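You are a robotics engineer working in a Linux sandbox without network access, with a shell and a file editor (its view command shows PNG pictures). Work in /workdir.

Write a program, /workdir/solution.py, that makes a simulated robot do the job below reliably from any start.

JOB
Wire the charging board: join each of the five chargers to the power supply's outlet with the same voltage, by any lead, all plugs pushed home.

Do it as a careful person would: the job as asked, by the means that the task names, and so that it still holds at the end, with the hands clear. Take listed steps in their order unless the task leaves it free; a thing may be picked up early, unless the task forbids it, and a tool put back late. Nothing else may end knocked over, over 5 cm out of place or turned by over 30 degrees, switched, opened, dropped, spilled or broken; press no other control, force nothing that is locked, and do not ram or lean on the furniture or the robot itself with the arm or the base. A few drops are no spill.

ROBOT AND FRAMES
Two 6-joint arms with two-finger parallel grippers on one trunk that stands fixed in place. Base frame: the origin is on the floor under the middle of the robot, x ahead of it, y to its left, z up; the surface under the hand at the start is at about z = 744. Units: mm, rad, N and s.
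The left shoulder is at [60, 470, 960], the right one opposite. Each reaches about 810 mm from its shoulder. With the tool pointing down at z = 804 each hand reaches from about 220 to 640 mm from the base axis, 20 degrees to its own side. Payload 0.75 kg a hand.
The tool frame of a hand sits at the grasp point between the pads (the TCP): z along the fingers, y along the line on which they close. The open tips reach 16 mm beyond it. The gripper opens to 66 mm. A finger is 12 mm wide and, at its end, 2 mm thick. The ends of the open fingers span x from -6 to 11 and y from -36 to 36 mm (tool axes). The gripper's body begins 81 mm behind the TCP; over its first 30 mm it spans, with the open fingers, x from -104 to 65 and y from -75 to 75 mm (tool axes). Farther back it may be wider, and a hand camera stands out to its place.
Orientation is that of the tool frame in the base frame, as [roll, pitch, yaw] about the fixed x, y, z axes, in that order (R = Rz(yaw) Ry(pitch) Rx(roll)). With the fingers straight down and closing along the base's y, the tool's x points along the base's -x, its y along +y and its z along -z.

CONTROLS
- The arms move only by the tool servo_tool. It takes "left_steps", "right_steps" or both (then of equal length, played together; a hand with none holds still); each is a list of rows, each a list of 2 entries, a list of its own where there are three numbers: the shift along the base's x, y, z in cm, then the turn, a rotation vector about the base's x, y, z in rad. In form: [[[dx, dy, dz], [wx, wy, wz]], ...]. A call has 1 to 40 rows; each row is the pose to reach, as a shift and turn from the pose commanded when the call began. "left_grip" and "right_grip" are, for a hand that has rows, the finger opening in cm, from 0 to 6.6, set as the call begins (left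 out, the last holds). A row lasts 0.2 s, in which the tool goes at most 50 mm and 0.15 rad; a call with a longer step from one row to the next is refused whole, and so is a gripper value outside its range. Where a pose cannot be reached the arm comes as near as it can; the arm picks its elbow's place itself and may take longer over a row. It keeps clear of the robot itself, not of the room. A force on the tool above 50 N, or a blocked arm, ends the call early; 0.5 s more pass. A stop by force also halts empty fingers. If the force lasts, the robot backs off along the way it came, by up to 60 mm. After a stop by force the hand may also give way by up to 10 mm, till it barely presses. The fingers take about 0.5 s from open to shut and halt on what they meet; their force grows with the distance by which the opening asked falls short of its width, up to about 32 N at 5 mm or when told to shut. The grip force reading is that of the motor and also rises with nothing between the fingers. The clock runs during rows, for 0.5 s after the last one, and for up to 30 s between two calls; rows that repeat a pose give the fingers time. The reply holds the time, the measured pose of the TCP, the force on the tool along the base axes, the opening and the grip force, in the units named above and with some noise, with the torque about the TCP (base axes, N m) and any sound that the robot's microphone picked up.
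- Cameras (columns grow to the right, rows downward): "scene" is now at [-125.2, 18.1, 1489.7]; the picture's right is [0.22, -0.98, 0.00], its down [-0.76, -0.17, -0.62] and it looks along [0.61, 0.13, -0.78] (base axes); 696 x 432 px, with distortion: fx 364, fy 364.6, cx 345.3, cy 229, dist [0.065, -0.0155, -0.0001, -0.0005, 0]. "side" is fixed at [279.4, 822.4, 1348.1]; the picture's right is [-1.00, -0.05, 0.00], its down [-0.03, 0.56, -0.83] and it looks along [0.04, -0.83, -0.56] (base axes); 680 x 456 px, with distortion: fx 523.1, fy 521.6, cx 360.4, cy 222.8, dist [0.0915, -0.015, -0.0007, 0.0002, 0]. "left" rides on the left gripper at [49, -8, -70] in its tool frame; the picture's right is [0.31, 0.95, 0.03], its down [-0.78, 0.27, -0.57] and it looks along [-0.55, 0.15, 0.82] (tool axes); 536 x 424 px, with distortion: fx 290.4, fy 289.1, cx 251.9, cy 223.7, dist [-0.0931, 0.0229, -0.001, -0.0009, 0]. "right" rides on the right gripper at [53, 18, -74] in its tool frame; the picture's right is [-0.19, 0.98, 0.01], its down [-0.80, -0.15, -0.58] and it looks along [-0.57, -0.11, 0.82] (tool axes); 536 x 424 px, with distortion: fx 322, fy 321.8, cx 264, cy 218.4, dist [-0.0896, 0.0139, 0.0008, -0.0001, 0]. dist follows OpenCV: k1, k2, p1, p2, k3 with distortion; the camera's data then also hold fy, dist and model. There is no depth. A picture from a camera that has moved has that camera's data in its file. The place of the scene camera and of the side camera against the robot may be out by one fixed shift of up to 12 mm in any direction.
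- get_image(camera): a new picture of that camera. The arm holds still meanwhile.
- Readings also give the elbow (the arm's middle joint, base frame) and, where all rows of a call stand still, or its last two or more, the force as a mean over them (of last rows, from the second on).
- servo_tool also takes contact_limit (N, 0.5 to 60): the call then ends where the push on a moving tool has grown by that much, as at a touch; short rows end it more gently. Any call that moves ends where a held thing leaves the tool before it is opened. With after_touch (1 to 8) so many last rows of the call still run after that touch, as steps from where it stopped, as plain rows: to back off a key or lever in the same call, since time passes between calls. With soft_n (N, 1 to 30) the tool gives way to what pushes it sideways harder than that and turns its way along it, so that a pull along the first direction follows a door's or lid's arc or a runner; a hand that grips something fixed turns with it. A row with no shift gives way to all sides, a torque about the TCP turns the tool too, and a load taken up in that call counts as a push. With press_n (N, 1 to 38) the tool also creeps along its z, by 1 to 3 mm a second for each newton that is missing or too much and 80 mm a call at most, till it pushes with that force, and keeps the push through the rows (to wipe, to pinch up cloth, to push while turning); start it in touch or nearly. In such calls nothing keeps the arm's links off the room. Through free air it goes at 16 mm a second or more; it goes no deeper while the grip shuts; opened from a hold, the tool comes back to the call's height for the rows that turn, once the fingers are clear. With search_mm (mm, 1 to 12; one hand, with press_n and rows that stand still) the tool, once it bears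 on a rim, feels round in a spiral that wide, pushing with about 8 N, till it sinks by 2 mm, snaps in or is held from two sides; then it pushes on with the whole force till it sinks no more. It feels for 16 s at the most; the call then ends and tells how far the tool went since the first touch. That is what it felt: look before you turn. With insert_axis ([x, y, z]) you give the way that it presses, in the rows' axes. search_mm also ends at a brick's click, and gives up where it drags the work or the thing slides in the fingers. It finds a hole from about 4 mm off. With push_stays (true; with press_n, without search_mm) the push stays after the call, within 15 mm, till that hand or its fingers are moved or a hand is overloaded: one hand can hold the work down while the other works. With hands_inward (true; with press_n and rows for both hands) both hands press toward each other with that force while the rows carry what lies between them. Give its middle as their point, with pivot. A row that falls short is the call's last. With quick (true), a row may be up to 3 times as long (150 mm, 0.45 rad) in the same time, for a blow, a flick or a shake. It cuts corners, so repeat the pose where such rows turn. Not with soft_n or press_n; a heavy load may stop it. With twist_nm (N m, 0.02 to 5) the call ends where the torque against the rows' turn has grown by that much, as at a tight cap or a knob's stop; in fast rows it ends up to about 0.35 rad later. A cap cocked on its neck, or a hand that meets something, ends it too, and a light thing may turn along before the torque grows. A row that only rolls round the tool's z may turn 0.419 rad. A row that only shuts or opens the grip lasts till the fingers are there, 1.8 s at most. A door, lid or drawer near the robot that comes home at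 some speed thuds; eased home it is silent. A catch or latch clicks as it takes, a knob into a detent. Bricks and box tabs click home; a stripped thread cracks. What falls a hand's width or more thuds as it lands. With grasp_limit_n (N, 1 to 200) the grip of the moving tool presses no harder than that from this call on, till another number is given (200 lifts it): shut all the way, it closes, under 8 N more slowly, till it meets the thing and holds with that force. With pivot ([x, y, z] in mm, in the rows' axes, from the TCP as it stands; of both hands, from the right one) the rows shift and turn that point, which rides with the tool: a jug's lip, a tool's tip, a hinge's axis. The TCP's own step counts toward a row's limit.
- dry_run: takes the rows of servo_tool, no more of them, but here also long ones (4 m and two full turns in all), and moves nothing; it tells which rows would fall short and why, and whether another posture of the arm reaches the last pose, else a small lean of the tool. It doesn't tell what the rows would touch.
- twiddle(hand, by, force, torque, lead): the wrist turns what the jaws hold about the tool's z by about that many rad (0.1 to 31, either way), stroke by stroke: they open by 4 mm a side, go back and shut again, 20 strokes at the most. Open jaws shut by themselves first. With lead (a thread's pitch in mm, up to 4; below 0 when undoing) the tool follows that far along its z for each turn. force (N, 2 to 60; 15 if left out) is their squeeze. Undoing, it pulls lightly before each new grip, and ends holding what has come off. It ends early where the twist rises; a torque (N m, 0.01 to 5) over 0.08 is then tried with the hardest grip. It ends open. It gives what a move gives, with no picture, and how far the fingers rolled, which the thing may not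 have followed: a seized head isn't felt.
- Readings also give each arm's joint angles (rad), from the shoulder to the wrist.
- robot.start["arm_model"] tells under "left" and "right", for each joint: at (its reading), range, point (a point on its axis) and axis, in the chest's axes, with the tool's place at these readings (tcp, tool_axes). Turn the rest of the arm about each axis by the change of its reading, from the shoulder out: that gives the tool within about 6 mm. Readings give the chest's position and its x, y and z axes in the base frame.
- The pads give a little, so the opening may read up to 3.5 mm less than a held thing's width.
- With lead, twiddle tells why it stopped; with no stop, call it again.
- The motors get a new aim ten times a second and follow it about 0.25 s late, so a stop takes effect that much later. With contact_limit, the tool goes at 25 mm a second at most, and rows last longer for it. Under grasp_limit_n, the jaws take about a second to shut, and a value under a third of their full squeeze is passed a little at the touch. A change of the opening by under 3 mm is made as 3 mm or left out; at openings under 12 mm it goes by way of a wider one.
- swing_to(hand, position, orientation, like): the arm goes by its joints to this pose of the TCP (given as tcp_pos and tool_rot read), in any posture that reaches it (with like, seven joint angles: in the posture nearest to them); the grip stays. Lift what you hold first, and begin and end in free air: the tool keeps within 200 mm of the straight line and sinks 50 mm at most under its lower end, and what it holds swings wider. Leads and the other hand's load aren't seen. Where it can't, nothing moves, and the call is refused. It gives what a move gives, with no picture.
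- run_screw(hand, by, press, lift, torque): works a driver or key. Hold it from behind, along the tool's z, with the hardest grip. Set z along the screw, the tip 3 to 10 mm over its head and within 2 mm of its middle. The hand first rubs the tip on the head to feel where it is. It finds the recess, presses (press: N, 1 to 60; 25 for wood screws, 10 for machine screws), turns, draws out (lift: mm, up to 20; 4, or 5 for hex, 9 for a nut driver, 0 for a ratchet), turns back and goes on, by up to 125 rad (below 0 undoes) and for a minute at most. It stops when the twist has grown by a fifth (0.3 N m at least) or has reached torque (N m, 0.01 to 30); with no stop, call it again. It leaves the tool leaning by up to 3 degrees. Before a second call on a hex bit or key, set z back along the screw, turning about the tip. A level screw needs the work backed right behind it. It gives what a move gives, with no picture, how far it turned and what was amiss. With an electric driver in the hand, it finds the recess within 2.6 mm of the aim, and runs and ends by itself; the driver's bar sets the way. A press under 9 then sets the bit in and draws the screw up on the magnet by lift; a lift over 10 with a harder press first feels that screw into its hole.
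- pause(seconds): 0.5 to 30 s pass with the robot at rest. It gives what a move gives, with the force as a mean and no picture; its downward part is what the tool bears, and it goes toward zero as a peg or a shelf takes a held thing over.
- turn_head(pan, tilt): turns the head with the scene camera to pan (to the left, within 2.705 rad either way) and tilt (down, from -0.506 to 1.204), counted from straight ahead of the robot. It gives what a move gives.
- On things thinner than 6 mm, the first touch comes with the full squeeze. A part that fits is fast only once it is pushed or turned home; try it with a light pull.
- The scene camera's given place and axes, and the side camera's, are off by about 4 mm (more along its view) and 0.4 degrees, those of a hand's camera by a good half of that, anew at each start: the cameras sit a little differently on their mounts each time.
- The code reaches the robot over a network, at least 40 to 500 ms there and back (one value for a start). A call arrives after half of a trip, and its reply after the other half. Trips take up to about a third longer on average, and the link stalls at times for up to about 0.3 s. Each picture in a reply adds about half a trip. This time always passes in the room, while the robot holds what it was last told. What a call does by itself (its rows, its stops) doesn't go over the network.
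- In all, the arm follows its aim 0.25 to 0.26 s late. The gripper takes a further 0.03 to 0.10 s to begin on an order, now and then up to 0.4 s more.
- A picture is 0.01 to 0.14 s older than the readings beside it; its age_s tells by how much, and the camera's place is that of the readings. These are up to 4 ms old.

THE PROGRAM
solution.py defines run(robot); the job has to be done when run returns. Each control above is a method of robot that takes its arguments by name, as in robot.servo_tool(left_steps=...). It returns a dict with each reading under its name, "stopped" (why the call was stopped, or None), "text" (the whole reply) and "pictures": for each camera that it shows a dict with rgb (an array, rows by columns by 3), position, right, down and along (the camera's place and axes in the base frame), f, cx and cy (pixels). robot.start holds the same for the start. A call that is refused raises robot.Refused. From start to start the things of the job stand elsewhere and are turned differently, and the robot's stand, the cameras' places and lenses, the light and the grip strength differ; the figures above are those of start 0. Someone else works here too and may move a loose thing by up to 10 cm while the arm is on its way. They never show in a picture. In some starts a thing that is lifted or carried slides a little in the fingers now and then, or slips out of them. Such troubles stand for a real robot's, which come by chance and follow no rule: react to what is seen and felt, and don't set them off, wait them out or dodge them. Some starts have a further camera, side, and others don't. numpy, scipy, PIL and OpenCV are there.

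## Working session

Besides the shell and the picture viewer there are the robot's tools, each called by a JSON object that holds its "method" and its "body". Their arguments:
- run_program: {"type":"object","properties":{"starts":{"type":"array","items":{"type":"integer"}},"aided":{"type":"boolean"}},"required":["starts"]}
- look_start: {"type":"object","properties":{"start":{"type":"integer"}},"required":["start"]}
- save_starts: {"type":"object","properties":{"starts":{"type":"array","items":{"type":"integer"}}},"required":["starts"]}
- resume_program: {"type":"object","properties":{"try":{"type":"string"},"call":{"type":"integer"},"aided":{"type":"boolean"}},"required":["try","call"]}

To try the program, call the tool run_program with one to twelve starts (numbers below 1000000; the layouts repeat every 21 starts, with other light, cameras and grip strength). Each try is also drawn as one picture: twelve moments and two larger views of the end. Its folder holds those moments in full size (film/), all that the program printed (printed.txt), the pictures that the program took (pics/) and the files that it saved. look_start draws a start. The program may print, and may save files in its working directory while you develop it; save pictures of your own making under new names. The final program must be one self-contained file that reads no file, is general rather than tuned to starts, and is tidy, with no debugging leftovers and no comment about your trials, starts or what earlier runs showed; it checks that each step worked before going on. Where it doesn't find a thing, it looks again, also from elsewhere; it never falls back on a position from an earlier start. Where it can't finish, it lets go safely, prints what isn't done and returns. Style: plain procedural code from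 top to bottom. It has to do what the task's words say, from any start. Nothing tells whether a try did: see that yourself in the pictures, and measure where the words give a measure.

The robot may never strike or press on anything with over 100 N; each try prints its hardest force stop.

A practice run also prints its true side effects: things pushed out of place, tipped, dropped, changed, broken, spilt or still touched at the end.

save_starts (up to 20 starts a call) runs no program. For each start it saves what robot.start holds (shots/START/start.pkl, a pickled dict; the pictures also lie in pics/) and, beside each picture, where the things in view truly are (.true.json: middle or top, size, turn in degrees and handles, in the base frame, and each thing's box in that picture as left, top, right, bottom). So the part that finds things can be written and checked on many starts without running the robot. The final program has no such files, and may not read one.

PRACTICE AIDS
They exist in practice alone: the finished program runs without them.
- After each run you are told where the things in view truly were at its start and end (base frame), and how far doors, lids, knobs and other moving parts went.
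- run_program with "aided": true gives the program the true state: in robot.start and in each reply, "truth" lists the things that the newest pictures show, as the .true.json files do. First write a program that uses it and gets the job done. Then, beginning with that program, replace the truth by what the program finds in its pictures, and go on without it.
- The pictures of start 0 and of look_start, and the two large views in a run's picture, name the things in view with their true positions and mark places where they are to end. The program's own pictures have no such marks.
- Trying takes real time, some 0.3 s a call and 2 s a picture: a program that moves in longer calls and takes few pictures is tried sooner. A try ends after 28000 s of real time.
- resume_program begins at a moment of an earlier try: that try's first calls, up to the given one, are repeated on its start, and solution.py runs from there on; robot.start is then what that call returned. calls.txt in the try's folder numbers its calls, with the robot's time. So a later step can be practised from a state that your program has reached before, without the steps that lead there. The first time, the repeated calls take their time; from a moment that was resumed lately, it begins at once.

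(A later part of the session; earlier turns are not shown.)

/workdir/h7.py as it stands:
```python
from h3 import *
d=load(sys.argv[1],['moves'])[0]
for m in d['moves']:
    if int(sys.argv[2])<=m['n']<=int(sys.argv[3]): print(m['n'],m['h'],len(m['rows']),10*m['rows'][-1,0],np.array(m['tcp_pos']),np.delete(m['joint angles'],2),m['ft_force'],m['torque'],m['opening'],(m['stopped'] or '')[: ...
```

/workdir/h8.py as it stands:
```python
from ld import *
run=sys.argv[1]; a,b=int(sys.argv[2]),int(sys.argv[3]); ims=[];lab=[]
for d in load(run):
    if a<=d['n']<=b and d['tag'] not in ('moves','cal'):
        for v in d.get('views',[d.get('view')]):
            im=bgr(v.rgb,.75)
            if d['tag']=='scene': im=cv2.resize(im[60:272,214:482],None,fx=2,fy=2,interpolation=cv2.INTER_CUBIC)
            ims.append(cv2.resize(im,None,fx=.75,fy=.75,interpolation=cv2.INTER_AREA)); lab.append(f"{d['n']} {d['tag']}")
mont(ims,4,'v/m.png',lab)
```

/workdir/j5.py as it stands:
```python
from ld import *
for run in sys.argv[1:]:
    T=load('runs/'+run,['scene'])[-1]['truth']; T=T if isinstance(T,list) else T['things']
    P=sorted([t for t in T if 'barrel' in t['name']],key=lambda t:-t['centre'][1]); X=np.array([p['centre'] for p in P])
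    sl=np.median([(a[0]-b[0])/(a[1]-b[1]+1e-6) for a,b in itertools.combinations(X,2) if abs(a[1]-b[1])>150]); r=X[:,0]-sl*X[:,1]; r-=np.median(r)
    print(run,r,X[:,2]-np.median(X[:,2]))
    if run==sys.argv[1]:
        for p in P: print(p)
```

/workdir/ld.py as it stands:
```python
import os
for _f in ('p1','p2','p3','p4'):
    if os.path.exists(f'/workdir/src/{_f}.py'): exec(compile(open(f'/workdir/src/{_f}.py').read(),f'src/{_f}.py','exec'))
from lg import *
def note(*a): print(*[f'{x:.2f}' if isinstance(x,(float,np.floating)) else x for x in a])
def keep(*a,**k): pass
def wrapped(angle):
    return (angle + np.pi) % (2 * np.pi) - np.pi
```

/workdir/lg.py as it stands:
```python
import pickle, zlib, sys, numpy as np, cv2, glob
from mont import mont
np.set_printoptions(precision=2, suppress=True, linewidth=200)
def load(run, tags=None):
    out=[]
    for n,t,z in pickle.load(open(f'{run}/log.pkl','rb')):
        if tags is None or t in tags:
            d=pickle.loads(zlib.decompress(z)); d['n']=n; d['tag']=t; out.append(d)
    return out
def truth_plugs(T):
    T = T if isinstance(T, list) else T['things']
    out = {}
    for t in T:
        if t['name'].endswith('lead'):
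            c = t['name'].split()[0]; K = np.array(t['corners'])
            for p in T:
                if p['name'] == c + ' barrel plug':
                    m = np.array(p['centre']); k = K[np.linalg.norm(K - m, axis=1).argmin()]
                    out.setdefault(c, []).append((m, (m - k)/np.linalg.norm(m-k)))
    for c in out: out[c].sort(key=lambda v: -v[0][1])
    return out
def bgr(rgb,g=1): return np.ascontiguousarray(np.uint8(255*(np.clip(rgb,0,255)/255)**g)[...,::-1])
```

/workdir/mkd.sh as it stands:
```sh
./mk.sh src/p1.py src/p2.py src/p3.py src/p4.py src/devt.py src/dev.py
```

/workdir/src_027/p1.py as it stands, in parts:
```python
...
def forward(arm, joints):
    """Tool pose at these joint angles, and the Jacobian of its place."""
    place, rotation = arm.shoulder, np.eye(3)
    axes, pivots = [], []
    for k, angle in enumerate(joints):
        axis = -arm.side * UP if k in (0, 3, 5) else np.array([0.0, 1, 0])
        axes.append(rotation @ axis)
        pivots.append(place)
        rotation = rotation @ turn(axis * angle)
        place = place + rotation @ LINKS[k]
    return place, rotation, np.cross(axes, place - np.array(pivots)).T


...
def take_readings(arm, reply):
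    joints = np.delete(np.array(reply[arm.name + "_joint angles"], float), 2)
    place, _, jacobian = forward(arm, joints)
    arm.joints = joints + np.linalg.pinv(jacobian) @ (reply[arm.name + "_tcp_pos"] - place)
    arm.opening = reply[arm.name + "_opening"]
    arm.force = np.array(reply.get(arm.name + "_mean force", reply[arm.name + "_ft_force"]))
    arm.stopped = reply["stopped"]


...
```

```bash
cd /workdir && python3 j5.py 027_start134 | cut -c1-200; python3 - <<'E'
from ld import *
for d in load('runs/027_start134'):
    T=d['truth']
    if not T: continue
    T=T if isinstance(T,list) else T['things']
    P=[np.array(t['centre']) for t in T if t['name']=='red barrel plug' and abs(t['centre'][1]-135)<15 and t['centre'][0]>480]
    if P and d['tag']=='scene': print(d['n'],P[0],end=' ')
print([ (t['name'],t['centre']) for t in T if 'barrel' in t['name']])
print(load('runs/027_start134',['cal'])[0]['job'].board)
E
sed -n '/PLUG red to 1/,/SEATED/p' runs/027_start134/notes.txt | sed 's/  */ /g' | cut -c1-100 | tail -11; python3 h8.py runs/027_start134 627 666
```

```text
027_start134 [ 0.27 -2.87  0.71 -0.15 -0.91  0.13  0.28 -0.13  0.25 -0.26] [0. 0. 0. 0. 0. 0. 0. 0. 0. 0.]
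{'name': 'blue barrel plug', 'centre': [506.0, 225.0, 774.0], 'size': [11.0, 11.0, 45.0], 'yaw': -93.0, 'tilt': 90, 'foot_top_z': [768.0, 780.0]}
{'name': 'red barrel plug', 'centre': [512.0, 135.0, 774.0], 'size': [11.0, 11.0, 45.0], 'yaw': 99.0, 'tilt': 91, 'foot_top_z': [767.0, 781.0]}
{'name': 'white barrel plug', 'centre': [524.0, 52.0, 774.0], 'size': [11.0, 11.0, 45.0], 'yaw': 99.0, 'tilt': 91, 'foot_top_z': [767.0, 780.0]}
{'name': 'yellow barrel plug', 'centre': [527.0, 14.0, 774.0], 'size': [11.0, 11.0, 45.0], 'yaw': 96.0, 'tilt': 90, 'foot_top_z': [767.0, 781.0]}
{'name': 'blue barrel plug', 'centre': [530.0, -23.0, 774.0], 'size': [11.0, 11.0, 45.0], 'yaw': -79.0, 'tilt': 88, 'foot_top_z': [767.0, 782.0]}
{'name': 'black barrel plug', 'centre': [535.0, -62.0, 774.0], 'size': [11.0, 11.0, 45.0], 'yaw': -85.0, 'tilt': 90, 'foot_top_z': [767.0, 781.0]}
{'name': 'red barrel plug', 'centre': [539.0, -100.0, 774.0], 'size': [11.0, 11.0, 45.0], 'yaw': 96.0, 'tilt': 90, 'foot_top_z': [768.0, 780.0]}
{'name': 'white barrel plug', 'centre': [546.0, -173.0, 774.0], 'size': [11.0, 11.0, 45.0], 'yaw': 153.0, 'tilt': 91, 'foot_top_z': [767.0, 780.0]}
{'name': 'yellow barrel plug', 'centre': [554.0, -248.0, 774.0], 'size': [11.0, 11.0, 45.0], 'yaw': -148.0, 'tilt': 90, 'foot_top_z': [768.0, 780.0]}
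{'name': 'black barrel plug', 'centre': [561.0, -322.0, 774.0], 'size': [11.0, 11.0, 45.0], 'yaw': 177.0, 'tilt': 91, 'foot_top_z': [768.0, 780.0]}
195 [515. 135. 774.] 236 [515. 135. 774.] 279 [515. 135. 774.] 326 [515. 135. 774.] 366 [515. 135. 774.] 378 [515. 135. 774.] 392 [515. 135. 774.] 429 [515. 135. 774.] 466 [515. 135. 774.] 508 [515. 135. 774.] 547 [515. 135. 774.] 586 [515. 135. 774.] 770 [512. 135. 774.] [('black barrel plug', [535.0, -62.0, 774.0]), ('black barrel plug', [561.0, -322.0, 774.0]), ('red barrel plug', [512.0, 135.0, 774.0]), ('red barrel plug', [539.0, -100.0, 774.0]), ('white barrel plug', [524.0, 52.0, 774.0]), ('white barrel plug', [546.0, -173.0, 774.0]), ('blue barrel plug', [506.0, 225.0, 774.0]), ('blue barrel plug', [530.0, -23.0, 774.0]), ('yellow barrel plug', [527.0, 14.0, 774.0]), ('yellow barrel plug', [554.0, -248.0, 774.0])]
[545.02 -19.61 775.68   0.11   1.02  -1.15  -0.48  -0.03   0.41   0.57   0.66]
[169 290s] down [ 1.21 -0.37 4.84] [-2.9 0.8 9.4]
[172 293s] closed 10.30 [ 2.22 -0. 13.72] hover 2.36 lateral -1.44
[181 317s] front [-0.7 -0.68 2.61] 10.30 [-7. 5.8 1.8]
[184 320s] push 4 [ 0.33 0.43 -3.41] 10.30 [-8.1 6.9 3.1]
[185 322s] push 8 [ 0.14 0.53 -5.13] 10.30 [-12.7 7.4 1.1]
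[186 323s] push 12 [ 0.1 0.5 -6.39] 10.30 [-17.6 5.4 1.7]
[187 325s] push 16 [ 0.21 0.58 -7.98] 10.30 [-20. 5.6 2.7]
[188 326s] REPLY servo_tool ['heard: snap']
[188 326s] push 20 [ 0.41 0.38 -11.41] 10.30 [-24.7 4.4 2.5]
[189 328s] more 0.23
[192 332s] SEATED 1
```

View /workdir/v/m.png

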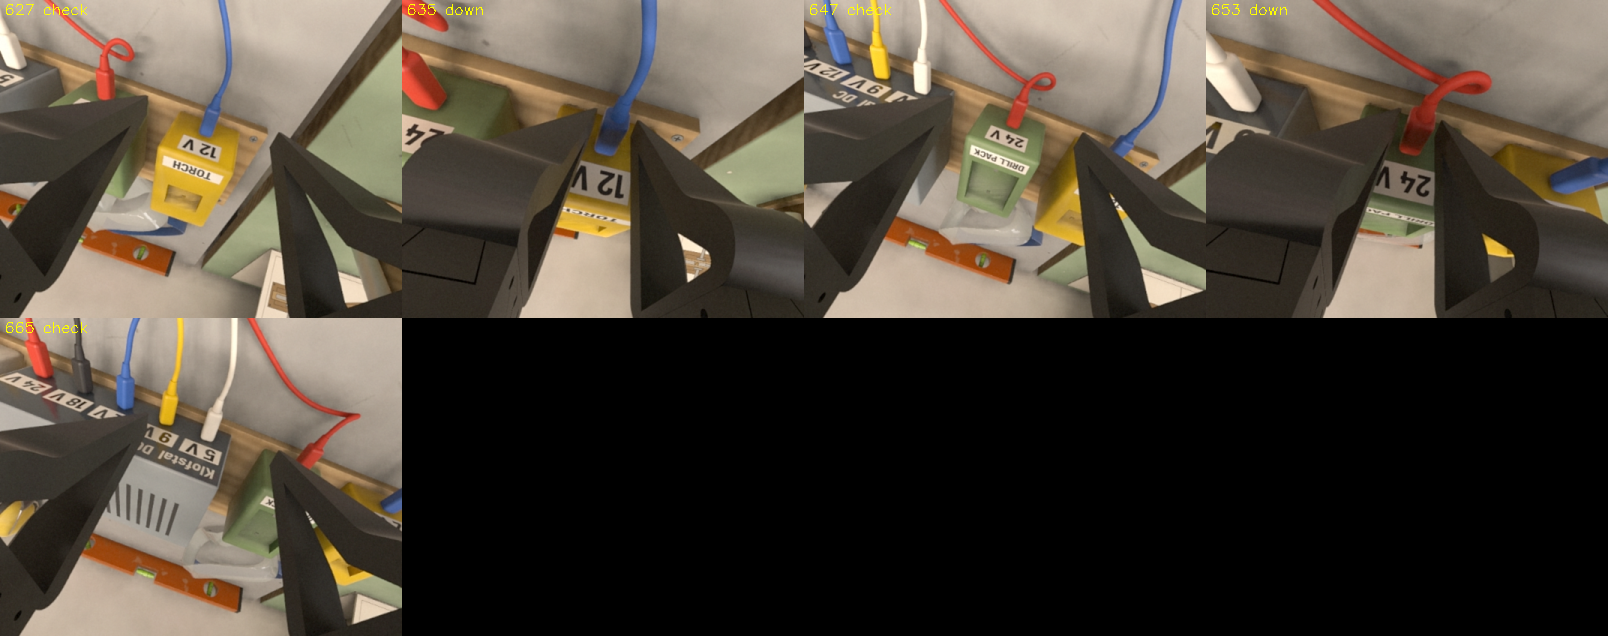

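```bash
cd /workdir; python3 h7.py runs/027_start134 652 664 | cut -c1-175; sed -n '/ seat 1/,/ seat 2/p' runs/027_start134/notes.txt | sed 's/  */ /g' | cut -c1-110; python3 - <<'E'
from ld import *
for d in load('runs/027_start134'):
    T=d['truth']
    if not T or d['n']<620: continue
    T=T if isinstance(T,list) else T['things']
    P=[t['centre'][0] for t in T if t['name']=='red barrel plug' and abs(t['centre'][1]-135)<15]
    print(d['n'],P,end=' ')
E
```

```text
654 left 3 [0. 0. 0.] [513.4 129.9 783.9] [ 0.75  0.8   1.34 -0.46  0.77  1.1 ] [-2.0, 0.9, 2.3] [0.13, 0.14, 0.01] 10.3 
655 left 4 [23.   18.91  7.92] [513.4 130.1 783.9] [ 0.75  0.8   1.34 -0.46  0.77  1.09] [-14.1, 0.7, 1.8] [0.05, 0.35, 0.13] 10.3 
656 left 4 [14.14 13.45  4.97] [513.5 130.1 783.9] [ 0.75  0.8   1.34 -0.46  0.77  1.09] [-19.9, 0.8, 0.6] [0.04, 0.4, 0.18] 10.3 
657 left 4 [10.42 10.48  3.79] [513.7 130.1 783.8] [ 0.75  0.8   1.34 -0.46  0.77  1.09] [-23.5, -1.3, 0.9] [0.13, 0.55, 0.15] 10.3 
658 left 4 [10.24 10.82  3.84] [513.8 130.1 783.7] [ 0.75  0.8   1.34 -0.46  0.76  1.09] [-33.0, 3.0, 1.8] [0.07, 0.36, 0.12] 10.3 
659 left 4 [-51.8  -49.09 -18.28] [512.2 128.8 784.4] [ 0.75  0.8   1.32 -0.44  0.8   1.09] [6.6, 14.1, 8.1] [0.07, -0.4, 0.05] 10.3 
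660 left 3 [0. 0. 0.] [493.6 116.6 773.3] [ 0.79  0.81  1.33 -0.42  0.8   1.08] [4.5, 8.2, 4.9] [0.16, -0.05, 0.0] 21.6 
661 left 5 [-26.03 -10.51  50.6 ] [435.5  69.  809.1] [ 0.92  0.74  1.34 -0.35  0.9   1.07] [5.3, -9.0, -3.4] [0.01, -0.12, 0.02] 20.2 
662 left 2 [ 3.29 -2.11 54.26] [438.   69.4 856.8] [ 0.92  0.67  1.29 -0.33  1.01  1.02] [-0.4, 0.0, -4.2] [-0.01, -0.07, 0.05] 20.2 
663 left 3 [ 54.99 -15.55 -18.34] [495.5  55.6 852.4] [ 0.77  0.88  0.87 -0.02  1.2   0.87] [-9.6, 8.4, -1.0] [0.0, -0.07, 0.05] 66.0 
[647 1107s] seat 1 red 0.99 [ 0.05 -0.51 -0.15] [0. 0. 0.] 0.91
[651 1114s] down [-0.17 -1.13 -1.53] [-5.5 4.4 2.8]
[654 1117s] closed 10.30 [ 1.84 -0. 9.33] hover 26.85 lateral -0.38
[655 1118s] push 12 [ 0.45 0.04 -10.23] 10.30 [-14.1 0.7 1.8]
[656 1120s] push 20 [ 0.39 0.06 -10.35] 10.30 [-19.9 0.8 0.6]
[657 1121s] push 26 [ 0.44 -0.04 -10.54] 10.30 [-23.5 -1.3 0.9]
[658 1123s] push 32 [ 0.36 -0.08 -10.68] 10.30 [-33. 3. 1.8]
[665 1132s] seat 2 white 0.98 [ 0.03 -0.25 -0.92] [0. 1. 0.] 0.75
627 [515.0] 635 [515.0] 647 [515.0] 653 [515.0] 665 [512.0] 675 [512.0] 687 [512.0] 693 [512.0] 706 [512.0] 713 [512.0] 725 [512.0] 728 [512.0] 734 [512.0] 746 [512.0] 752 [512.0] 764 [512.0] 767 [512.0] 770 [512.0] 770 [512.0] 
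```

```bash
cd /workdir && cat > k8.py <<'E'
from ld import *
import re
rows=[]
for run in sys.argv[1:]:
    M={m['n']:m for m in load(run,['moves'])[0]['moves']}
    P=[int(n) for n in re.findall(r'\[(\d+) \d+s\] (?:push|more) ',open(run+'/notes.txt').read())]
    for n in P:
        if n+1 in P or n+3 not in M or not any('grip' in o for o in M[n+2]['opts']): continue
        r,g,l=M[n+1],M[n+2],M[n+3]
        back=10*r['rows'][-1,0]; jump=np.subtract(g['tcp_pos'],r['tcp_pos']); err=np.subtract(l['tcp_pos'],g['tcp_pos'])-10*l['rows'][-1,0]
        rows.append((np.linalg.norm(back),np.linalg.norm(r['rows'][-1,1]),run[5:8]+run[14:],n,r['h'][0],bool(M[n]['stopped']),jump,err,r['ft_force'][0],np.array(M[n]['tcp_pos'])-back,M[n]['joint angles'][3]))
rows.sort(key=lambda r:-np.linalg.norm(r[6]))
print(len(rows),'blocked',sum(r[5] for r in rows))
for r in rows[:9]: print(f'{r[0]:.0f} {r[1]:.2f}',*r[2:6],r[6].round(),r[7].round(),r[8],r[9].round(),r[10])
print('longest leads')
for r in sorted(rows,key=lambda r:-r[0])[:10]: print(f'{r[0]:.0f} {r[1]:.2f}',*r[2:6],r[6].round(),r[7].round(),r[8],r[9].round(),r[10])
E
python3 k8.py runs/027_start* runs/025_start* runs/021_start* runs/02[34]_start*
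```

```text
Traceback (most recent call last):
  File "/workdir/k8.py", line 8, in <module>
    if n+1 in P or n+3 not in M or not any('grip' in o for o in M[n+2]['opts']): continue
                                                                ~^^^^^
KeyError: 109
```

```bash
cd /workdir && sed -i 's/n+3 not in M or/any(n+k not in M for k in range(4)) or/' k8.py; python3 k8.py runs/027_start* runs/025_start* runs/021_start* runs/02[34]_start*
```

```text
266 blocked 37
87 0.13 027134 718 r False [-19.   9. -18.] [-40.  38. -13.] -1.2 [593. -73. 804.] 0.852
74 0.11 027134 658 l False [-19. -12. -11.] [-32. -37. -15.] 6.6 [566. 179. 802.] 1.344
81 0.12 02180 104 l False [-14.  -8. -10.] [-24. -20. -25.] 2.9 [579.  65. 810.] 1.052
14 0.02 027134 698 l True [6. 5. 0.] [  7.   5. -12.] -6.3 [511.   2. 788.] 0.993
62 0.10 027128 156 l False [7. 2. 2.] [  4.   4. -11.] -16.0 [573. 142. 816.] 1.194
62 0.10 027136 842 l False [6. 4. 2.] [ 5.  1. -9.] -9.5 [543. 200. 797.] 1.52
67 0.10 02369 152 r False [ 6. -5.  0.] [ 7. -5. -8.] -5.6 [ 523. -177.  797.] 1.525
55 0.09 025104 168 l False [7. 3. 1.] [  4.   3. -10.] -15.9 [552. 151. 797.] 1.295
70 0.10 02178 240 l False [7. 3. 0.] [  6.   3. -11.] -14.7 [558.  82. 806.] 1.018
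longest leads
87 0.13 027134 718 r False [-19.   9. -18.] [-40.  38. -13.] -1.2 [593. -73. 804.] 0.852
83 0.13 02593 116 l False [5. 1. 2.] [  3.   3. -13.] -12.9 [564.  -6. 807.] 1.016
81 0.12 02180 104 l False [-14.  -8. -10.] [-24. -20. -25.] 2.9 [579.  65. 810.] 1.052
80 0.12 02172 120 l False [3. 4. 0.] [ 8.  4. -9.] -7.8 [567.  68. 814.] 1.023
76 0.11 025103 413 r False [-0. -0. -0.] [ 14. -10. -12.] -11.9 [569. -89. 793.] 0.993
75 0.11 027126 329 r False [ 6. -4.  1.] [  9.  -6. -11.] -5.2 [554. -52. 808.] 1.124
75 0.11 02181 442 l False [4. 3. 0.] [ 10.   7. -12.] -10.0 [586.  99. 801.] 0.942
75 0.11 02596 320 r False [ 4. -3. -0.] [  7.  -5. -11.] -11.0 [ 557. -136.  799.] 1.189
75 0.10 02585 77 r False [ 7. -3.  0.] [  5.  -4. -11.] -14.1 [ 570. -112.  811.] 1.084
75 0.11 02164 188 r False [ 3. -3.  0.] [ 9. -5. -8.] -6.1 [ 570. -151.  813.] 1.274
```

```bash
cd /workdir && cat > solution.py <<'E'
def run(robot):
    print([l for l in robot.start["text"].split("\n") if not l.startswith(("right_", "chest", "head"))], robot.start["stopped"], [k for k in robot.start if not k.startswith(("left_", "right_"))])
    for k in range(3):
        r = robot.servo_tool(left_steps=[[[-1.0, -0.95, -0.35], [0, 0, 0]]] * 2)
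        print(r["left_tcp_pos"], r["left_ft_force"], r["text"].split("head pan, tilt")[-1][-200:])
E
```

```text
(no output)
```

{"method": "resume_program", "body": {"try": "027_start134", "call": 658}}

```text
start 134: the program ran to its end; ended at 1127 s after 3 calls; force stops 0; side effects: dc red lead a is still touched; picture: runs/028_start134/film.png
truly, at the start (base frame, mm): black lead middle [357.0, -134.0, 742.0]; black barrel plug middle [318.0, 82.0, 745.0], turned -164.0 degrees; black barrel plug middle [397.0, -350.0, 745.0], turned 20.0 degrees; red lead middle [347.0, -20.0, 744.0]; red barrel plug middle [396.0, 177.0, 745.0], turned 38.0 degrees; red barrel plug middle [354.0, -229.0, 745.0], turned 20.0 degrees; white lead middle [404.0, -108.0, 742.0]; white barrel plug middle [361.0, 106.0, 745.0], turned -100.0 degrees; white barrel plug middle [423.0, -325.0, 745.0], turned 76.0 degrees; blue lead middle [443.0, 36.0, 742.0]; blue barrel plug middle [382.0, 237.0, 745.0], turned 75.0 degrees; blue barrel plug middle [450.0, -182.0, 745.0], turned -38.0 degrees; yellow lead middle [483.0, -54.0, 742.0]; yellow barrel plug middle [474.0, 160.0, 745.0], turned 22.0 degrees; yellow barrel plug middle [548.0, -257.0, 745.0], turned 56.0 degrees; insert box middle [361.0, -410.0, 762.0], turned -100.0 degrees
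truly, at the end (base frame, mm): black lead middle [453.0, -200.0, 756.0]; black barrel plug middle [535.0, -62.0, 774.0], turned -84.0 degrees; black barrel plug middle [561.0, -322.0, 774.0], turned 177.0 degrees; red lead middle [467.0, 6.0, 756.0]; red barrel plug middle [515.0, 134.0, 773.0], turned -172.0 degrees; red barrel plug middle [539.0, -100.0, 774.0], turned 96.0 degrees; white lead middle [433.0, -71.0, 754.0]; white barrel plug middle [524.0, 52.0, 774.0], turned 104.0 degrees; white barrel plug middle [546.0, -173.0, 773.0], turned 165.0 degrees; blue lead middle [422.0, 93.0, 753.0]; blue barrel plug middle [506.0, 225.0, 774.0], turned -85.0 degrees; blue barrel plug middle [531.0, -24.0, 774.0], turned -85.0 degrees; yellow lead middle [456.0, -106.0, 759.0]; yellow barrel plug middle [527.0, 14.0, 774.0], turned 97.0 degrees; yellow barrel plug middle [554.0, -248.0, 774.0], turned -164.0 degrees; safety goggles middle [739.0, 186.0, 774.0], turned -42.0 degrees
['clock: 1122.6', 'left_tcp_pos: [513.7, 130.1, 783.7]', 'left_tool_rot: [3.121, 0.424, -3.101]', 'left_ft_force: [-34.1, 3.1, 1.7]', 'left_torque: [0.04, 0.41, 0.14]', 'left_opening: 10.3', 'left_finger_force: 32.9', 'left_joint angles: [0.752, 0.796, 0.0, 1.344, -0.461, 0.764, 1.093]', 'left_elbow: [247.0, 294.9, 1126.9]', "left joints allow a turn about the tool's z of: [4.014, -1.92]", 'stops so far: 3'] None ['stopped', 'text', 'clock', "left joints allow a turn about the tool's z of", 'chest position', 'chest axes', 'head pan, tilt', 'stops so far', 'pictures', 'arm_model']
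[513.3, 129.3, 784.1] [1.4, 3.4, 0.5] : [-0.002, 0.951]
stops so far: 3
[513.1, 128.8, 784.0] [5.3, 3.5, 1.3] : [-0.002, 0.951]
stops so far: 3
[513.0, 128.0, 783.6] [7.1, 6.2, 3.3] : [-0.002, 0.951]
stops so far: 3
```

```bash
cd /workdir && ./mkd.sh; cat > k9.py <<'E'
from ld import *
import re
rows=[]
for run in sys.argv[1:]:
    M={m['n']:m for m in load(run,['moves'])[0]['moves']}
    P={int(n):f for n,f in re.findall(r'\[(\d+) \d+s\] (push \d+|more) ',open(run+'/notes.txt').read())}
    for n in sorted(P):
        if n-1 not in P or M[n-1]['stopped']: cum=np.zeros((2,3)); p0=np.array(M[max(k for k in M if k<n)]['tcp_pos']); fresh=n-1 in P
        m=M[n]; cum=cum+m['rows'][-1]*[[10],[1]]; lead=cum[0]-(np.array(m['tcp_pos'])-p0)
        rows.append((np.linalg.norm(lead),np.linalg.norm(cum[1]),bool(m['stopped']),fresh,int(re.search(r'row (\d)',m['stopped'])[1]) if m['stopped'] and 'row' in m['stopped'] else 0,m['ft_force'][0],np.linalg.norm(m['rows'][-1,0])*10,np.linalg.norm(m['torque'])))
R=np.array(rows)
for lo in range(20,110,8):
    s=(R[:,0]>=lo)&(R[:,0]<lo+8); a=s&(R[:,3]==0); b=s&(R[:,3]==1); ok=s&(R[:,2]==0)
    print(lo,'ramp',a.sum(),int(R[a,2].sum()),'| from zero',b.sum(),int(R[b,2].sum()),'| force if unblocked',np.percentile(-R[ok,5],[5,50,95,100]).round() if ok.any() else '')
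E
python3 k9.py runs/027_start* runs/025_start* runs/021_start* runs/02[34]_start*; grep -h -A1 'heard: snap' runs/02[157]_start*/notes.txt runs/01[89]_start*/notes.txt | grep -o 'push [0-9]*' | sort | uniq -c | tr '\n' ' '; sed -n '/\[491 /,/SEATED 5/p' runs/027_start129/notes.txt | sed 's/  */ /g; s/REPLY servo_tool//; s/the arm was blocked.*/BLK/' | grep -v 'push \(8\|12\|20\) ' | cut -c1-84 | head -42
```

```text
20 ramp 260 0 | from zero 0 0 | force if unblocked [10. 17. 26. 34.]
28 ramp 214 1 | from zero 0 0 | force if unblocked [13. 19. 31. 40.]
36 ramp 180 0 | from zero 0 0 | force if unblocked [14. 22. 35. 42.]
44 ramp 129 0 | from zero 0 0 | force if unblocked [17. 23. 36. 42.]
52 ramp 100 0 | from zero 0 0 | force if unblocked [16. 25. 37. 40.]
60 ramp 82 0 | from zero 0 0 | force if unblocked [20. 29. 37. 39.]
68 ramp 55 0 | from zero 0 0 | force if unblocked [21. 30. 38. 39.]
76 ramp 51 2 | from zero 0 0 | force if unblocked [22. 31. 41. 44.]
84 ramp 23 7 | from zero 0 0 | force if unblocked [23. 31. 41. 43.]
92 ramp 19 16 | from zero 0 0 | force if unblocked [30. 32. 36. 36.]
100 ramp 14 13 | from zero 1 1 | force if unblocked [35. 35. 35. 35.]
108 ramp 3 3 | from zero 5 5 | force if unblocked 
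     29 push 12      63 push 16     148 push 20     118 push 24      25 push 28       3 push 32       2 push 36 [491 813s] ---- PLUG black to 5 [ 0 201] yaw 1.75 score 0.92
[500 828s] fit 0.63 moved [-7.61 6.14 0.43] dyaw -0.35 pitch 0.01
[500 828s] hold r direct behind 1 room [12. 12.] roll 0.00 m -0.15
[508 840s] down [1.38 0.02 3.02] [-5.6 -9. 7.4]
[511 842s] closed 10.20 [ 4.77 0. 12.53] hover 2.35 lateral 0.19
[519 863s] front [ 0.76 -0.38 3.43] 10.20 [-8.5 -9.5 2.2]
[522 866s] push 4 [-0.31 1.82 -2.48] 10.20 [-12.2 -10.9 2.9]
[525 870s] push 16 [-0.84 2.21 -4.04] 10.20 [-20.7 -8.8 3.6]
[527 873s] push 24 [-1. 1.92 -4.53] 10.20 [-35.4 -17.3 6. ]
[528 875s] push 28 [-1.51 1.86 -4.93] 10.50 [-30.2 -8.6 4.4]
[529 876s]  ['stopped in row 3 (right hand): BLK
[529 876s] push 32 [-0.36 2.33 -4.46] 10.20 [5. 6.8 3.5]
[530 878s]  ['stopped in row 4 (right hand): BLK
[530 878s] push 36 [-0.33 2.3 -4.3 ] 10.20 [5.3 7.6 2.7]
[531 879s]  ['stopped in row 4 (right hand): BLK
[531 879s] push 40 [-0.16 2.27 -5.63] 10.20 [1.1 2.3 1.4]
[534 882s] FAILED
[541 891s] front [0.52 1.95 2.62] 10.20 [-5.4 -5.6 2. ]
[544 893s] push 4 [-0.61 2.9 -3.1 ] 10.20 [-9.8 -7.1 1.2]
[547 898s] push 16 [-1.25 2.17 -5.35] 10.20 [-24. -10.9 5.2]
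[549 901s] push 24 [-1.59 2. -5.74] 10.20 [-29.8 -12.3 3.9]
[550 902s] push 28 [-1.58 1.67 -6.21] 10.20 [-29.7 -10.3 4. ]
[551 903s]  ['stopped in row 3 (right hand): BLK
[551 903s] push 32 [-0.18 2.27 -6.37] 10.20 [6.1 6.2 3.2]
[552 905s]  ['stopped in row 4 (right hand): BLK
[552 905s] push 36 [-0.25 2.13 -7.3 ] 10.20 [6.1 7.2 2.1]
[553 907s]  ['stopped in row 4 (right hand): BLK
[553 907s] push 40 [-0.26 2.23 -7.48] 10.20 [4.9 7.1 3.4]
[556 910s] FAILED
[562 917s] front [-0.45 -2.2 2.01] 10.20 [-8.4 -9. 1.8]
[565 920s] push 4 [-4.49 -1.79 -5.05] 10.20 [-11.9 -10.4 3.4]
[568 925s] push 16 [-4.42 -2.44 -5.31] 10.20 [-24. -11.6 4.1]
[570 928s] push 24 [-4.7 -2.44 -5.58] 10.20 [-30.5 -12.6 3.5]
[571 929s] push 28 [-4.36 -2.44 -6.2 ] 10.50 [-35.2 -16.9 4.3]
[572 930s]  ['stopped in row 4 (right hand): BLK
[572 930s] push 32 [-3.32 -2.9 -6.87] 10.50 [ 4.9 5.6 -0.8]
[573 932s]  ['stopped in row 4 (right hand): BLK
[573 932s] push 36 [-3.48 -3.73 -7.31] 10.20 [-0.1 1.3 -0.4]
[574 934s]  ['stopped in row 4 (right hand): BLK
[574 934s] push 40 [ -4.11 -0.54 -13.03] 10.20 [ 3.7 4.2 -1.1]
[577 936s] FAILED
[578 939s] lay at [-50 205] 0
```

```bash
cd /workdir && wc -l src/*.py && cat src/p1.py
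```

```text
    36 src/dev.py
    19 src/devt.py
   367 src/p1.py
   310 src/p2.py
   257 src/p3.py
   585 src/p4.py
    43 src/x1.py
    19 src/x2.py
     8 src/x3.py
  1644 total
"""Wire the charging board: join each charger to the supply's outlet of the same voltage.

Lengths are in mm and angles in rad. A pose is a place and a rotation matrix. The board's own
coordinates are: along the row of sockets (to the left), up from it, and out of the faces.
"""
import itertools
from types import SimpleNamespace

import cv2
import numpy as np
from scipy import ndimage, optimize
from scipy.spatial.transform import Rotation

UP = np.array([0.0, 0.0, 1.0])

# The arm: its links, the joints' stiffness (N mm a rad), the play that friction leaves between a
# joint and its aim, and how far joint zeros, joint gains, the shoulder's place and the tool's
# place may be from the readings.
LINKS = np.array([[0, 0, 0], [59.55, 0, 300], [0, 0, 300], [0, 0, 0], [0, 0, 0], [0, 0, 199.8]])
STIFFNESS = np.array([100e3, 320e3, 260e3, 55e3, 105e3, 50e3])
PLAY = np.array([0.0042, 0.0125, 0.007, 0.0017, 0.002, 0.005])
USUAL_JOINTS = np.array([0.8, 0.5, 1.6, -0.5, 0.7, 1.3])
ARM_SPREAD = np.array([0.02, 0.01, 0.01, 0.05, 0.025, 0.05] + [0.007] * 3 + [0.002] * 3
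                      + [1.5] * 3 + [1.0] * 3)

# The outline of a finger's end as the hand camera sees it (tool frame, y from the inner face).
FINGER = np.array([[-17.3, 4.33, -28.7], [-1.37, 0, 16.3], [8.35, 0, 16.3], [8.35, 2.45, 16.3],
                   [13.27, 12.6, -7.7]])
FINGERTIP = np.array([3.5, 0, 16.3])


# ---------------------------------------------------------------- geometry and pictures

def unit(v):
    return v / np.linalg.norm(v, axis=-1, keepdims=True)


def turn(vector):
    return cv2.Rodrigues(np.asarray(vector, float))[0]


def heading(yaw):
    return np.array([np.cos(yaw), np.sin(yaw), 0.0])


def hand_rotation(yaw, lean, roll=0.0):
    """Fingers down, leaning forward along yaw, then rolled about that level direction."""
    return Rotation.from_euler("ZXY", [yaw, roll, -lean]).as_matrix() @ np.diag([-1.0, 1, -1])


def camera_from(picture):
    axes = np.array([picture["right"], picture["down"], picture["along"]], float).T
    return SimpleNamespace(
        place=np.array(picture["position"], float), axes=Rotation.from_matrix(axes).as_matrix(),
        focus=np.array([picture["f"], picture.get("fy", picture["f"])], float),
        middle=np.array([picture["cx"], picture["cy"]], float),
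        dist=np.array(picture.get("dist", np.zeros(5)), float),
        rgb=np.asarray(picture["rgb"], np.uint8))


def changed(thing, **fields):
    return SimpleNamespace(**{**vars(thing), **fields})


def project(camera, points):
    """Pixels of points; those behind the camera or far outside its view land off the picture."""
    seen = (points - camera.place) @ camera.axes
    depth = np.maximum(seen[..., 2], 1e-3)
    x, y = seen[..., 0] / depth, seen[..., 1] / depth
    x, y = np.clip(x, -5, 5), np.clip(y, -5, 5)
    k1, k2, p1, p2, k3 = camera.dist
    r2 = np.minimum(x * x + y * y, 3)
    gain = 1 + r2 * (k1 + r2 * (k2 + r2 * k3))
    bent = np.stack([x * gain + 2 * p1 * x * y + p2 * (r2 + 2 * x * x),
                     y * gain + 2 * p2 * x * y + p1 * (r2 + 2 * y * y)], -1)
    return bent * camera.focus + camera.middle


def sample(image, pixels, outside=0.0):
    """The image at a two-dimensional array of pixel places."""
    return cv2.remap(np.asarray(image, np.float32), pixels.astype(np.float32), None,
                     cv2.INTER_LINEAR, borderValue=(outside,) * 3)


def colours_at(camera, points):
    return sample(camera.rgb, project(camera, points))


def grid(*ranges):
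    return np.meshgrid(*[np.arange(*r) for r in ranges], indexing="ij")


def peak(values):
    """Index of the largest value to a fraction; nan where it lies at an end."""
    k = int(np.argmax(values))
    if not 0 < k < len(values) - 1:
        return np.nan
    before, top, after = values[k - 1:k + 2]
    return k + 0.5 * (before - after) / (before - 2 * top + after - 1e-9)


def climb(score, start, steps):
    """The nearest maximum of score, and its value there."""
    count = len(start)
    best = optimize.minimize(
        lambda v: -score(start + v * steps), np.zeros(count), method="Nelder-Mead",
        options=dict(initial_simplex=np.vstack([np.zeros(count), np.eye(count)]),
                     xatol=0.03, fatol=1e-3, maxfev=400))
    return start + best.x * steps, -best.fun


# ---------------------------------------------------------------- the arms

def forward(arm, joints):
    """Tool pose at these joint angles, and the Jacobian of its place."""
    place, rotation = arm.shoulder, np.eye(3)
    axes, pivots = [], []
    for k, angle in enumerate(joints):
        axis = -arm.side * UP if k in (0, 3, 5) else np.array([0.0, 1, 0])
        axes.append(rotation @ axis)
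        pivots.append(place)
        rotation = rotation @ turn(axis * angle)
        place = place + rotation @ LINKS[k]
    return place, rotation, np.cross(axes, place - np.array(pivots)).T


def inverse(arm, place, rotation):
    """Joint angles for a tool pose; out of reach the arm comes out stretched."""
    wrist = place - rotation @ LINKS[5] - arm.shoulder
    upper, fore = np.linalg.norm(LINKS[1]), LINKS[2, 2]
    span = np.clip(np.linalg.norm(wrist), 50, upper + fore - 0.01)
    crook = np.arctan2(LINKS[1, 0], LINKS[1, 2])
    waist = np.arctan2(wrist[1], wrist[0])
    shoulder = (np.arctan2(np.hypot(*wrist[:2]), wrist[2]) - crook
                - np.arccos((upper ** 2 + span ** 2 - fore ** 2) / (2 * upper * span)))
    elbow = np.arccos((span ** 2 - upper ** 2 - fore ** 2) / (2 * upper * fore)) + crook
    rest = (turn(UP * waist) @ turn([0, shoulder + elbow, 0])).T @ rotation
    return np.array([-arm.side * waist, shoulder, elbow,
                     -arm.side * np.arctan2(rest[1, 2], rest[0, 2]),
                     np.arccos(np.clip(rest[2, 2], -1, 1)),
                     -arm.side * np.arctan2(rest[2, 1], -rest[2, 0])])


def true_pose(arm, joints=None, error=None):
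    """Where the tool really is at these readings (the present ones if left out)."""
    joints = arm.joints if joints is None else joints
    error = arm.error if error is None else error
    place, rotation, _ = forward(arm, joints + error[:6] + error[6:12] * (joints - USUAL_JOINTS))
    return place + error[12:15] + rotation @ error[15:], rotation


def joints_for(arm, place, rotation):
    """The readings at which the tool really has this pose."""
    error = arm.error
    joints = inverse(arm, place - error[12:15] - rotation @ error[15:], rotation) - error[:6]
    return joints - error[6:12] * (joints - USUAL_JOINTS)


def ease(arm, place, rotation):
    """How far a pose is from a stretched elbow, a straight wrist and the joints' ends."""
    q = joints_for(arm, place, rotation)
    return min(q[2] - 0.5, 2.8 - q[2], 1.19 - q[1], 2.6 - abs(q[3]), q[4] - 0.2, 2.05 - q[4],
               2.95 - abs(q[5]))


def take_readings(arm, reply):
    joints = np.delete(np.array(reply[arm.name + "_joint angles"], float), 2)
    place, _, jacobian = forward(arm, joints)
    arm.joints = joints + np.linalg.pinv(jacobian) @ (reply[arm.name + "_tcp_pos"] - place)
    arm.opening = reply[arm.name + "_opening"]
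    arm.force = np.array(reply.get(arm.name + "_mean force", reply[arm.name + "_ft_force"]))
    arm.stopped = reply["stopped"]


def new_arm(robot, name, side):
    shoulder = np.array(robot.start["arm_model"][name]["point"][1], float)
    arm = SimpleNamespace(name=name, side=side, shoulder=shoulder + robot.start["chest position"],
                          error=np.zeros(len(ARM_SPREAD)), lead=np.zeros(6), parked=False)
    take_readings(arm, robot.start)
    pictures = robot.start["pictures"]
    if name not in pictures:
        pictures = robot.get_image(camera=name)["pictures"]
    camera = camera_from(pictures[name])
    place, rotation, _ = forward(arm, arm.joints)
    arm.told_mount = rotation.T @ (camera.place - place), rotation.T @ camera.axes
    arm.mount = arm.told_mount
    return arm


def in_rows(arm, before, after):
    """The way between two sets of joint angles, cut into steps that a row can take."""
    (begin, facing, _), (end, rotation, _) = forward(arm, before), forward(arm, after)
    angle = Rotation.from_matrix(rotation @ facing.T).magnitude()
    count = 1 + int(max(np.linalg.norm(end - begin) / 46, angle / 0.135))
    return np.linspace(before, after, count + 1)[1:]


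def send(robot, arm, aims, grip=None, **options):
    """Lead the motors' aim, which stands at joints + lead, through these joint angles."""
    last = arm.joints + arm.lead
    aims = np.vstack([in_rows(arm, before, after) for before, after in zip([last, *aims], aims)])
    for first in range(0, len(aims), 40):
        origin, facing, _ = forward(arm, last)
        rows = []
        for last in aims[first:first + 40]:
            place, rotation, _ = forward(arm, last)
            rows.append([((place - origin) / 10).tolist(),
                         Rotation.from_matrix(rotation @ facing.T).as_rotvec().tolist()])
        options[arm.name + "_steps"] = rows
        if grip is not None:
            options[arm.name + "_grip"] = min(grip, 66) / 10
        reply = robot.servo_tool(**options)
        take_readings(arm, reply)
        if arm.stopped:
            break
    arm.lead = np.zeros(6) if arm.stopped else last - arm.joints
    return reply


def straight_path(arm, goal, step):
    """Joint angles that take the tool along a line while the wrist's joints turn evenly."""
    begin, end = forward(arm, arm.joints)[0], forward(arm, goal)[0]
    count = int(max(np.linalg.norm(end - begin) / step, abs(goal - arm.joints).max() / 0.16)) + 1
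    while True:
        path = [arm.joints]
        for share in np.arange(1, count + 1) / count:
            joints = arm.joints + share * (goal - arm.joints)
            for _ in range(4):
                place, _, jacobian = forward(arm, joints)
                big = jacobian[:, :3]
                joints[:3] += np.linalg.solve(big.T @ big + 300 * np.eye(3),
                                              big.T @ (begin + share * (end - begin) - place))
                joints[2] = max(joints[2], min(0.45, goal[2]))
            path.append(joints)
        turns = Rotation.from_matrix([forward(arm, joints)[1] for joints in path])
        if (turns[1:] * turns[:-1].inv()).magnitude().max() < 0.105 or count > 150:
        count += 1 + count // 5


def lead_after(lead, change):
    """How far the aim has to be ahead of the joints for them to make this change."""
    return np.clip(lead + PLAY * change / 0.0008, -PLAY, PLAY)


def move(robot, arm, place, rotation, grip=None, step=30.0, **options):
    """One move through free air, each joint aimed ahead by what its friction holds back."""
    path = straight_path(arm, joints_for(arm, place, rotation), step)
    lead, aims = arm.lead, []
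    for before, joints in zip(path, path[1:]):
        lead = lead_after(lead, joints - before)
        aims.append(joints + lead)
    reply = send(robot, arm, aims, grip, **options)
    arm.lead = np.zeros(6) if arm.stopped else lead
    arm.parked = False
    return reply


def carry(robot, arm, place, rotation):
    """Move with a lead in the hand; tells whether it got there without a cable coming taut."""
    for _ in range(2):
        move(robot, arm, place, rotation, step=10, contact_limit=18)
        if not arm.stopped:
            return True
    return False


def settle(robot, arm, target, rotation, point, tolerance, tries=5, **options):
    """Bring a point of the tool frame to the target, correcting by the readings."""
    for _ in range(tries):
        move(robot, arm, target - rotation @ point, rotation, **options)
        place, facing = true_pose(arm)
        if arm.stopped or np.linalg.norm(place + facing @ point - target) < tolerance:
            break


def press(robot, arm, place, rotation, force):
    """Aim at a pose and so far past it that the soft joints, held there, push with this force."""
    joints = joints_for(arm, place, rotation)
    aim = (joints + lead_after(0, joints - joints_for(arm, place - 5 * unit(force), rotation))
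           + force @ forward(arm, joints)[2] / STIFFNESS)
    return send(robot, arm, np.linspace(arm.joints + arm.lead, aim, 5)[1:])


def set_grip(robot, arm, opening):
    lead = arm.lead
    send(robot, arm, [arm.joints + lead] * 3, opening)
    arm.lead = lead


def rise(robot, arm, height, **options):
    place, rotation = true_pose(arm)
    if place[2] < height - 10:
        move(robot, arm, np.r_[place[:2], height], rotation, **options)


def park(robot, arm):
    """Take the hand up and aside, out of the scene camera's view and the other arm's way."""
    if not arm.parked:
        rise(robot, arm, 900)
        move(robot, arm, np.array([330, 520.0 * arm.side, 1020]), hand_rotation(0, 0.15), step=36)
        arm.parked = True


def seen_from(view, place, rotation, mount):
    return changed(view, place=place + rotation @ mount[0], axes=rotation @ mount[1])


def hand_view(robot, arm):
    """A picture from the hand once it has come to rest, with the camera where it really is."""
    robot.pause(seconds=0.5)
    view = camera_from(robot.get_image(camera=arm.name)["pictures"][arm.name])
    rotation = view.axes @ arm.told_mount[1].T
    view.joints = inverse(arm, view.place - rotation @ arm.told_mount[0], rotation)
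    view.arm, view.opening = arm, arm.opening
    return placed(view)


def placed(view, error=None):
    return seen_from(view, *true_pose(view.arm, view.joints, error), view.arm.mount)


def in_tool_frame(view):
    return seen_from(view, np.zeros(3), np.eye(3), view.arm.mount)


def finger_mask(view):
    """1 in those pixels of a hand picture that the fingers do not hide."""
    mask = np.ones(view.rgb.shape[:2], np.float32)
    corners = np.vstack([FINGER, [[-27, 6, -55], [-27, 30, -55], [20, 4, -35], [20, 30, -35],
                                  [14, 18, -11], [0, 20, -11]]])
    for side in (-1, 1):
        points = (corners + [0, view.opening / 2, 0]) * [1, side, 1]
        hull = cv2.convexHull(np.round(project(in_tool_frame(view), points)).astype(np.int32))
        cv2.fillConvexPoly(mask, hull, 0)
    return cv2.erode(mask, np.ones((3, 3)))


def find_mount(arm, views):
    """Find the camera's place on the hand from the outline of the open fingers."""
    light = np.max([view.rgb.max(2) for view in views], 0).astype(np.float32)
    light = np.sqrt(cv2.GaussianBlur(light, (0, 0), 0.7))
    camera = in_tool_frame(views[0])
    points, normals = [], []
    for side, (a, b) in itertools.product((-1, 1), ((0, 1), (1, 2), (3, 4))):
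        corners = (FINGER + [0, views[0].opening / 2, 0]) * [1, side, 1]
        along = np.linspace(corners[a], corners[b], 22)[2:-2]
        tangent = unit(np.gradient(project(camera, along), axis=0))
        points.append(along)
        normals.append(tangent[:, ::-1] * [side, -side])
    points, normals = np.vstack(points), np.vstack(normals)

    def contrast(pixels, width):
        step = sample(light, pixels + width * normals) - sample(light, pixels - width * normals)
        return np.tanh(step / 5).mean(1)

    def shifted(v):
        return changed(camera, place=camera.place + v[:3], axes=turn(v[3:]) @ camera.axes)

    shifts = np.stack(grid(*[(-9, 9.1, 0.75)] * 3), -1).reshape(-1, 1, 3)
    rough = shifts[contrast(project(camera, points - shifts), 2.5).argmax(), 0]
    fine, _ = climb(lambda v: 100 * contrast(project(shifted(v), points[None]), 1.0)[0]
                    - 0.1 * np.sum((v[3:] / 0.004) ** 2),
                    np.r_[rough, 0, 0, 0], np.array([0.4] * 3 + [0.002] * 3))
    arm.mount = shifted(fine).place, shifted(fine).axes
```

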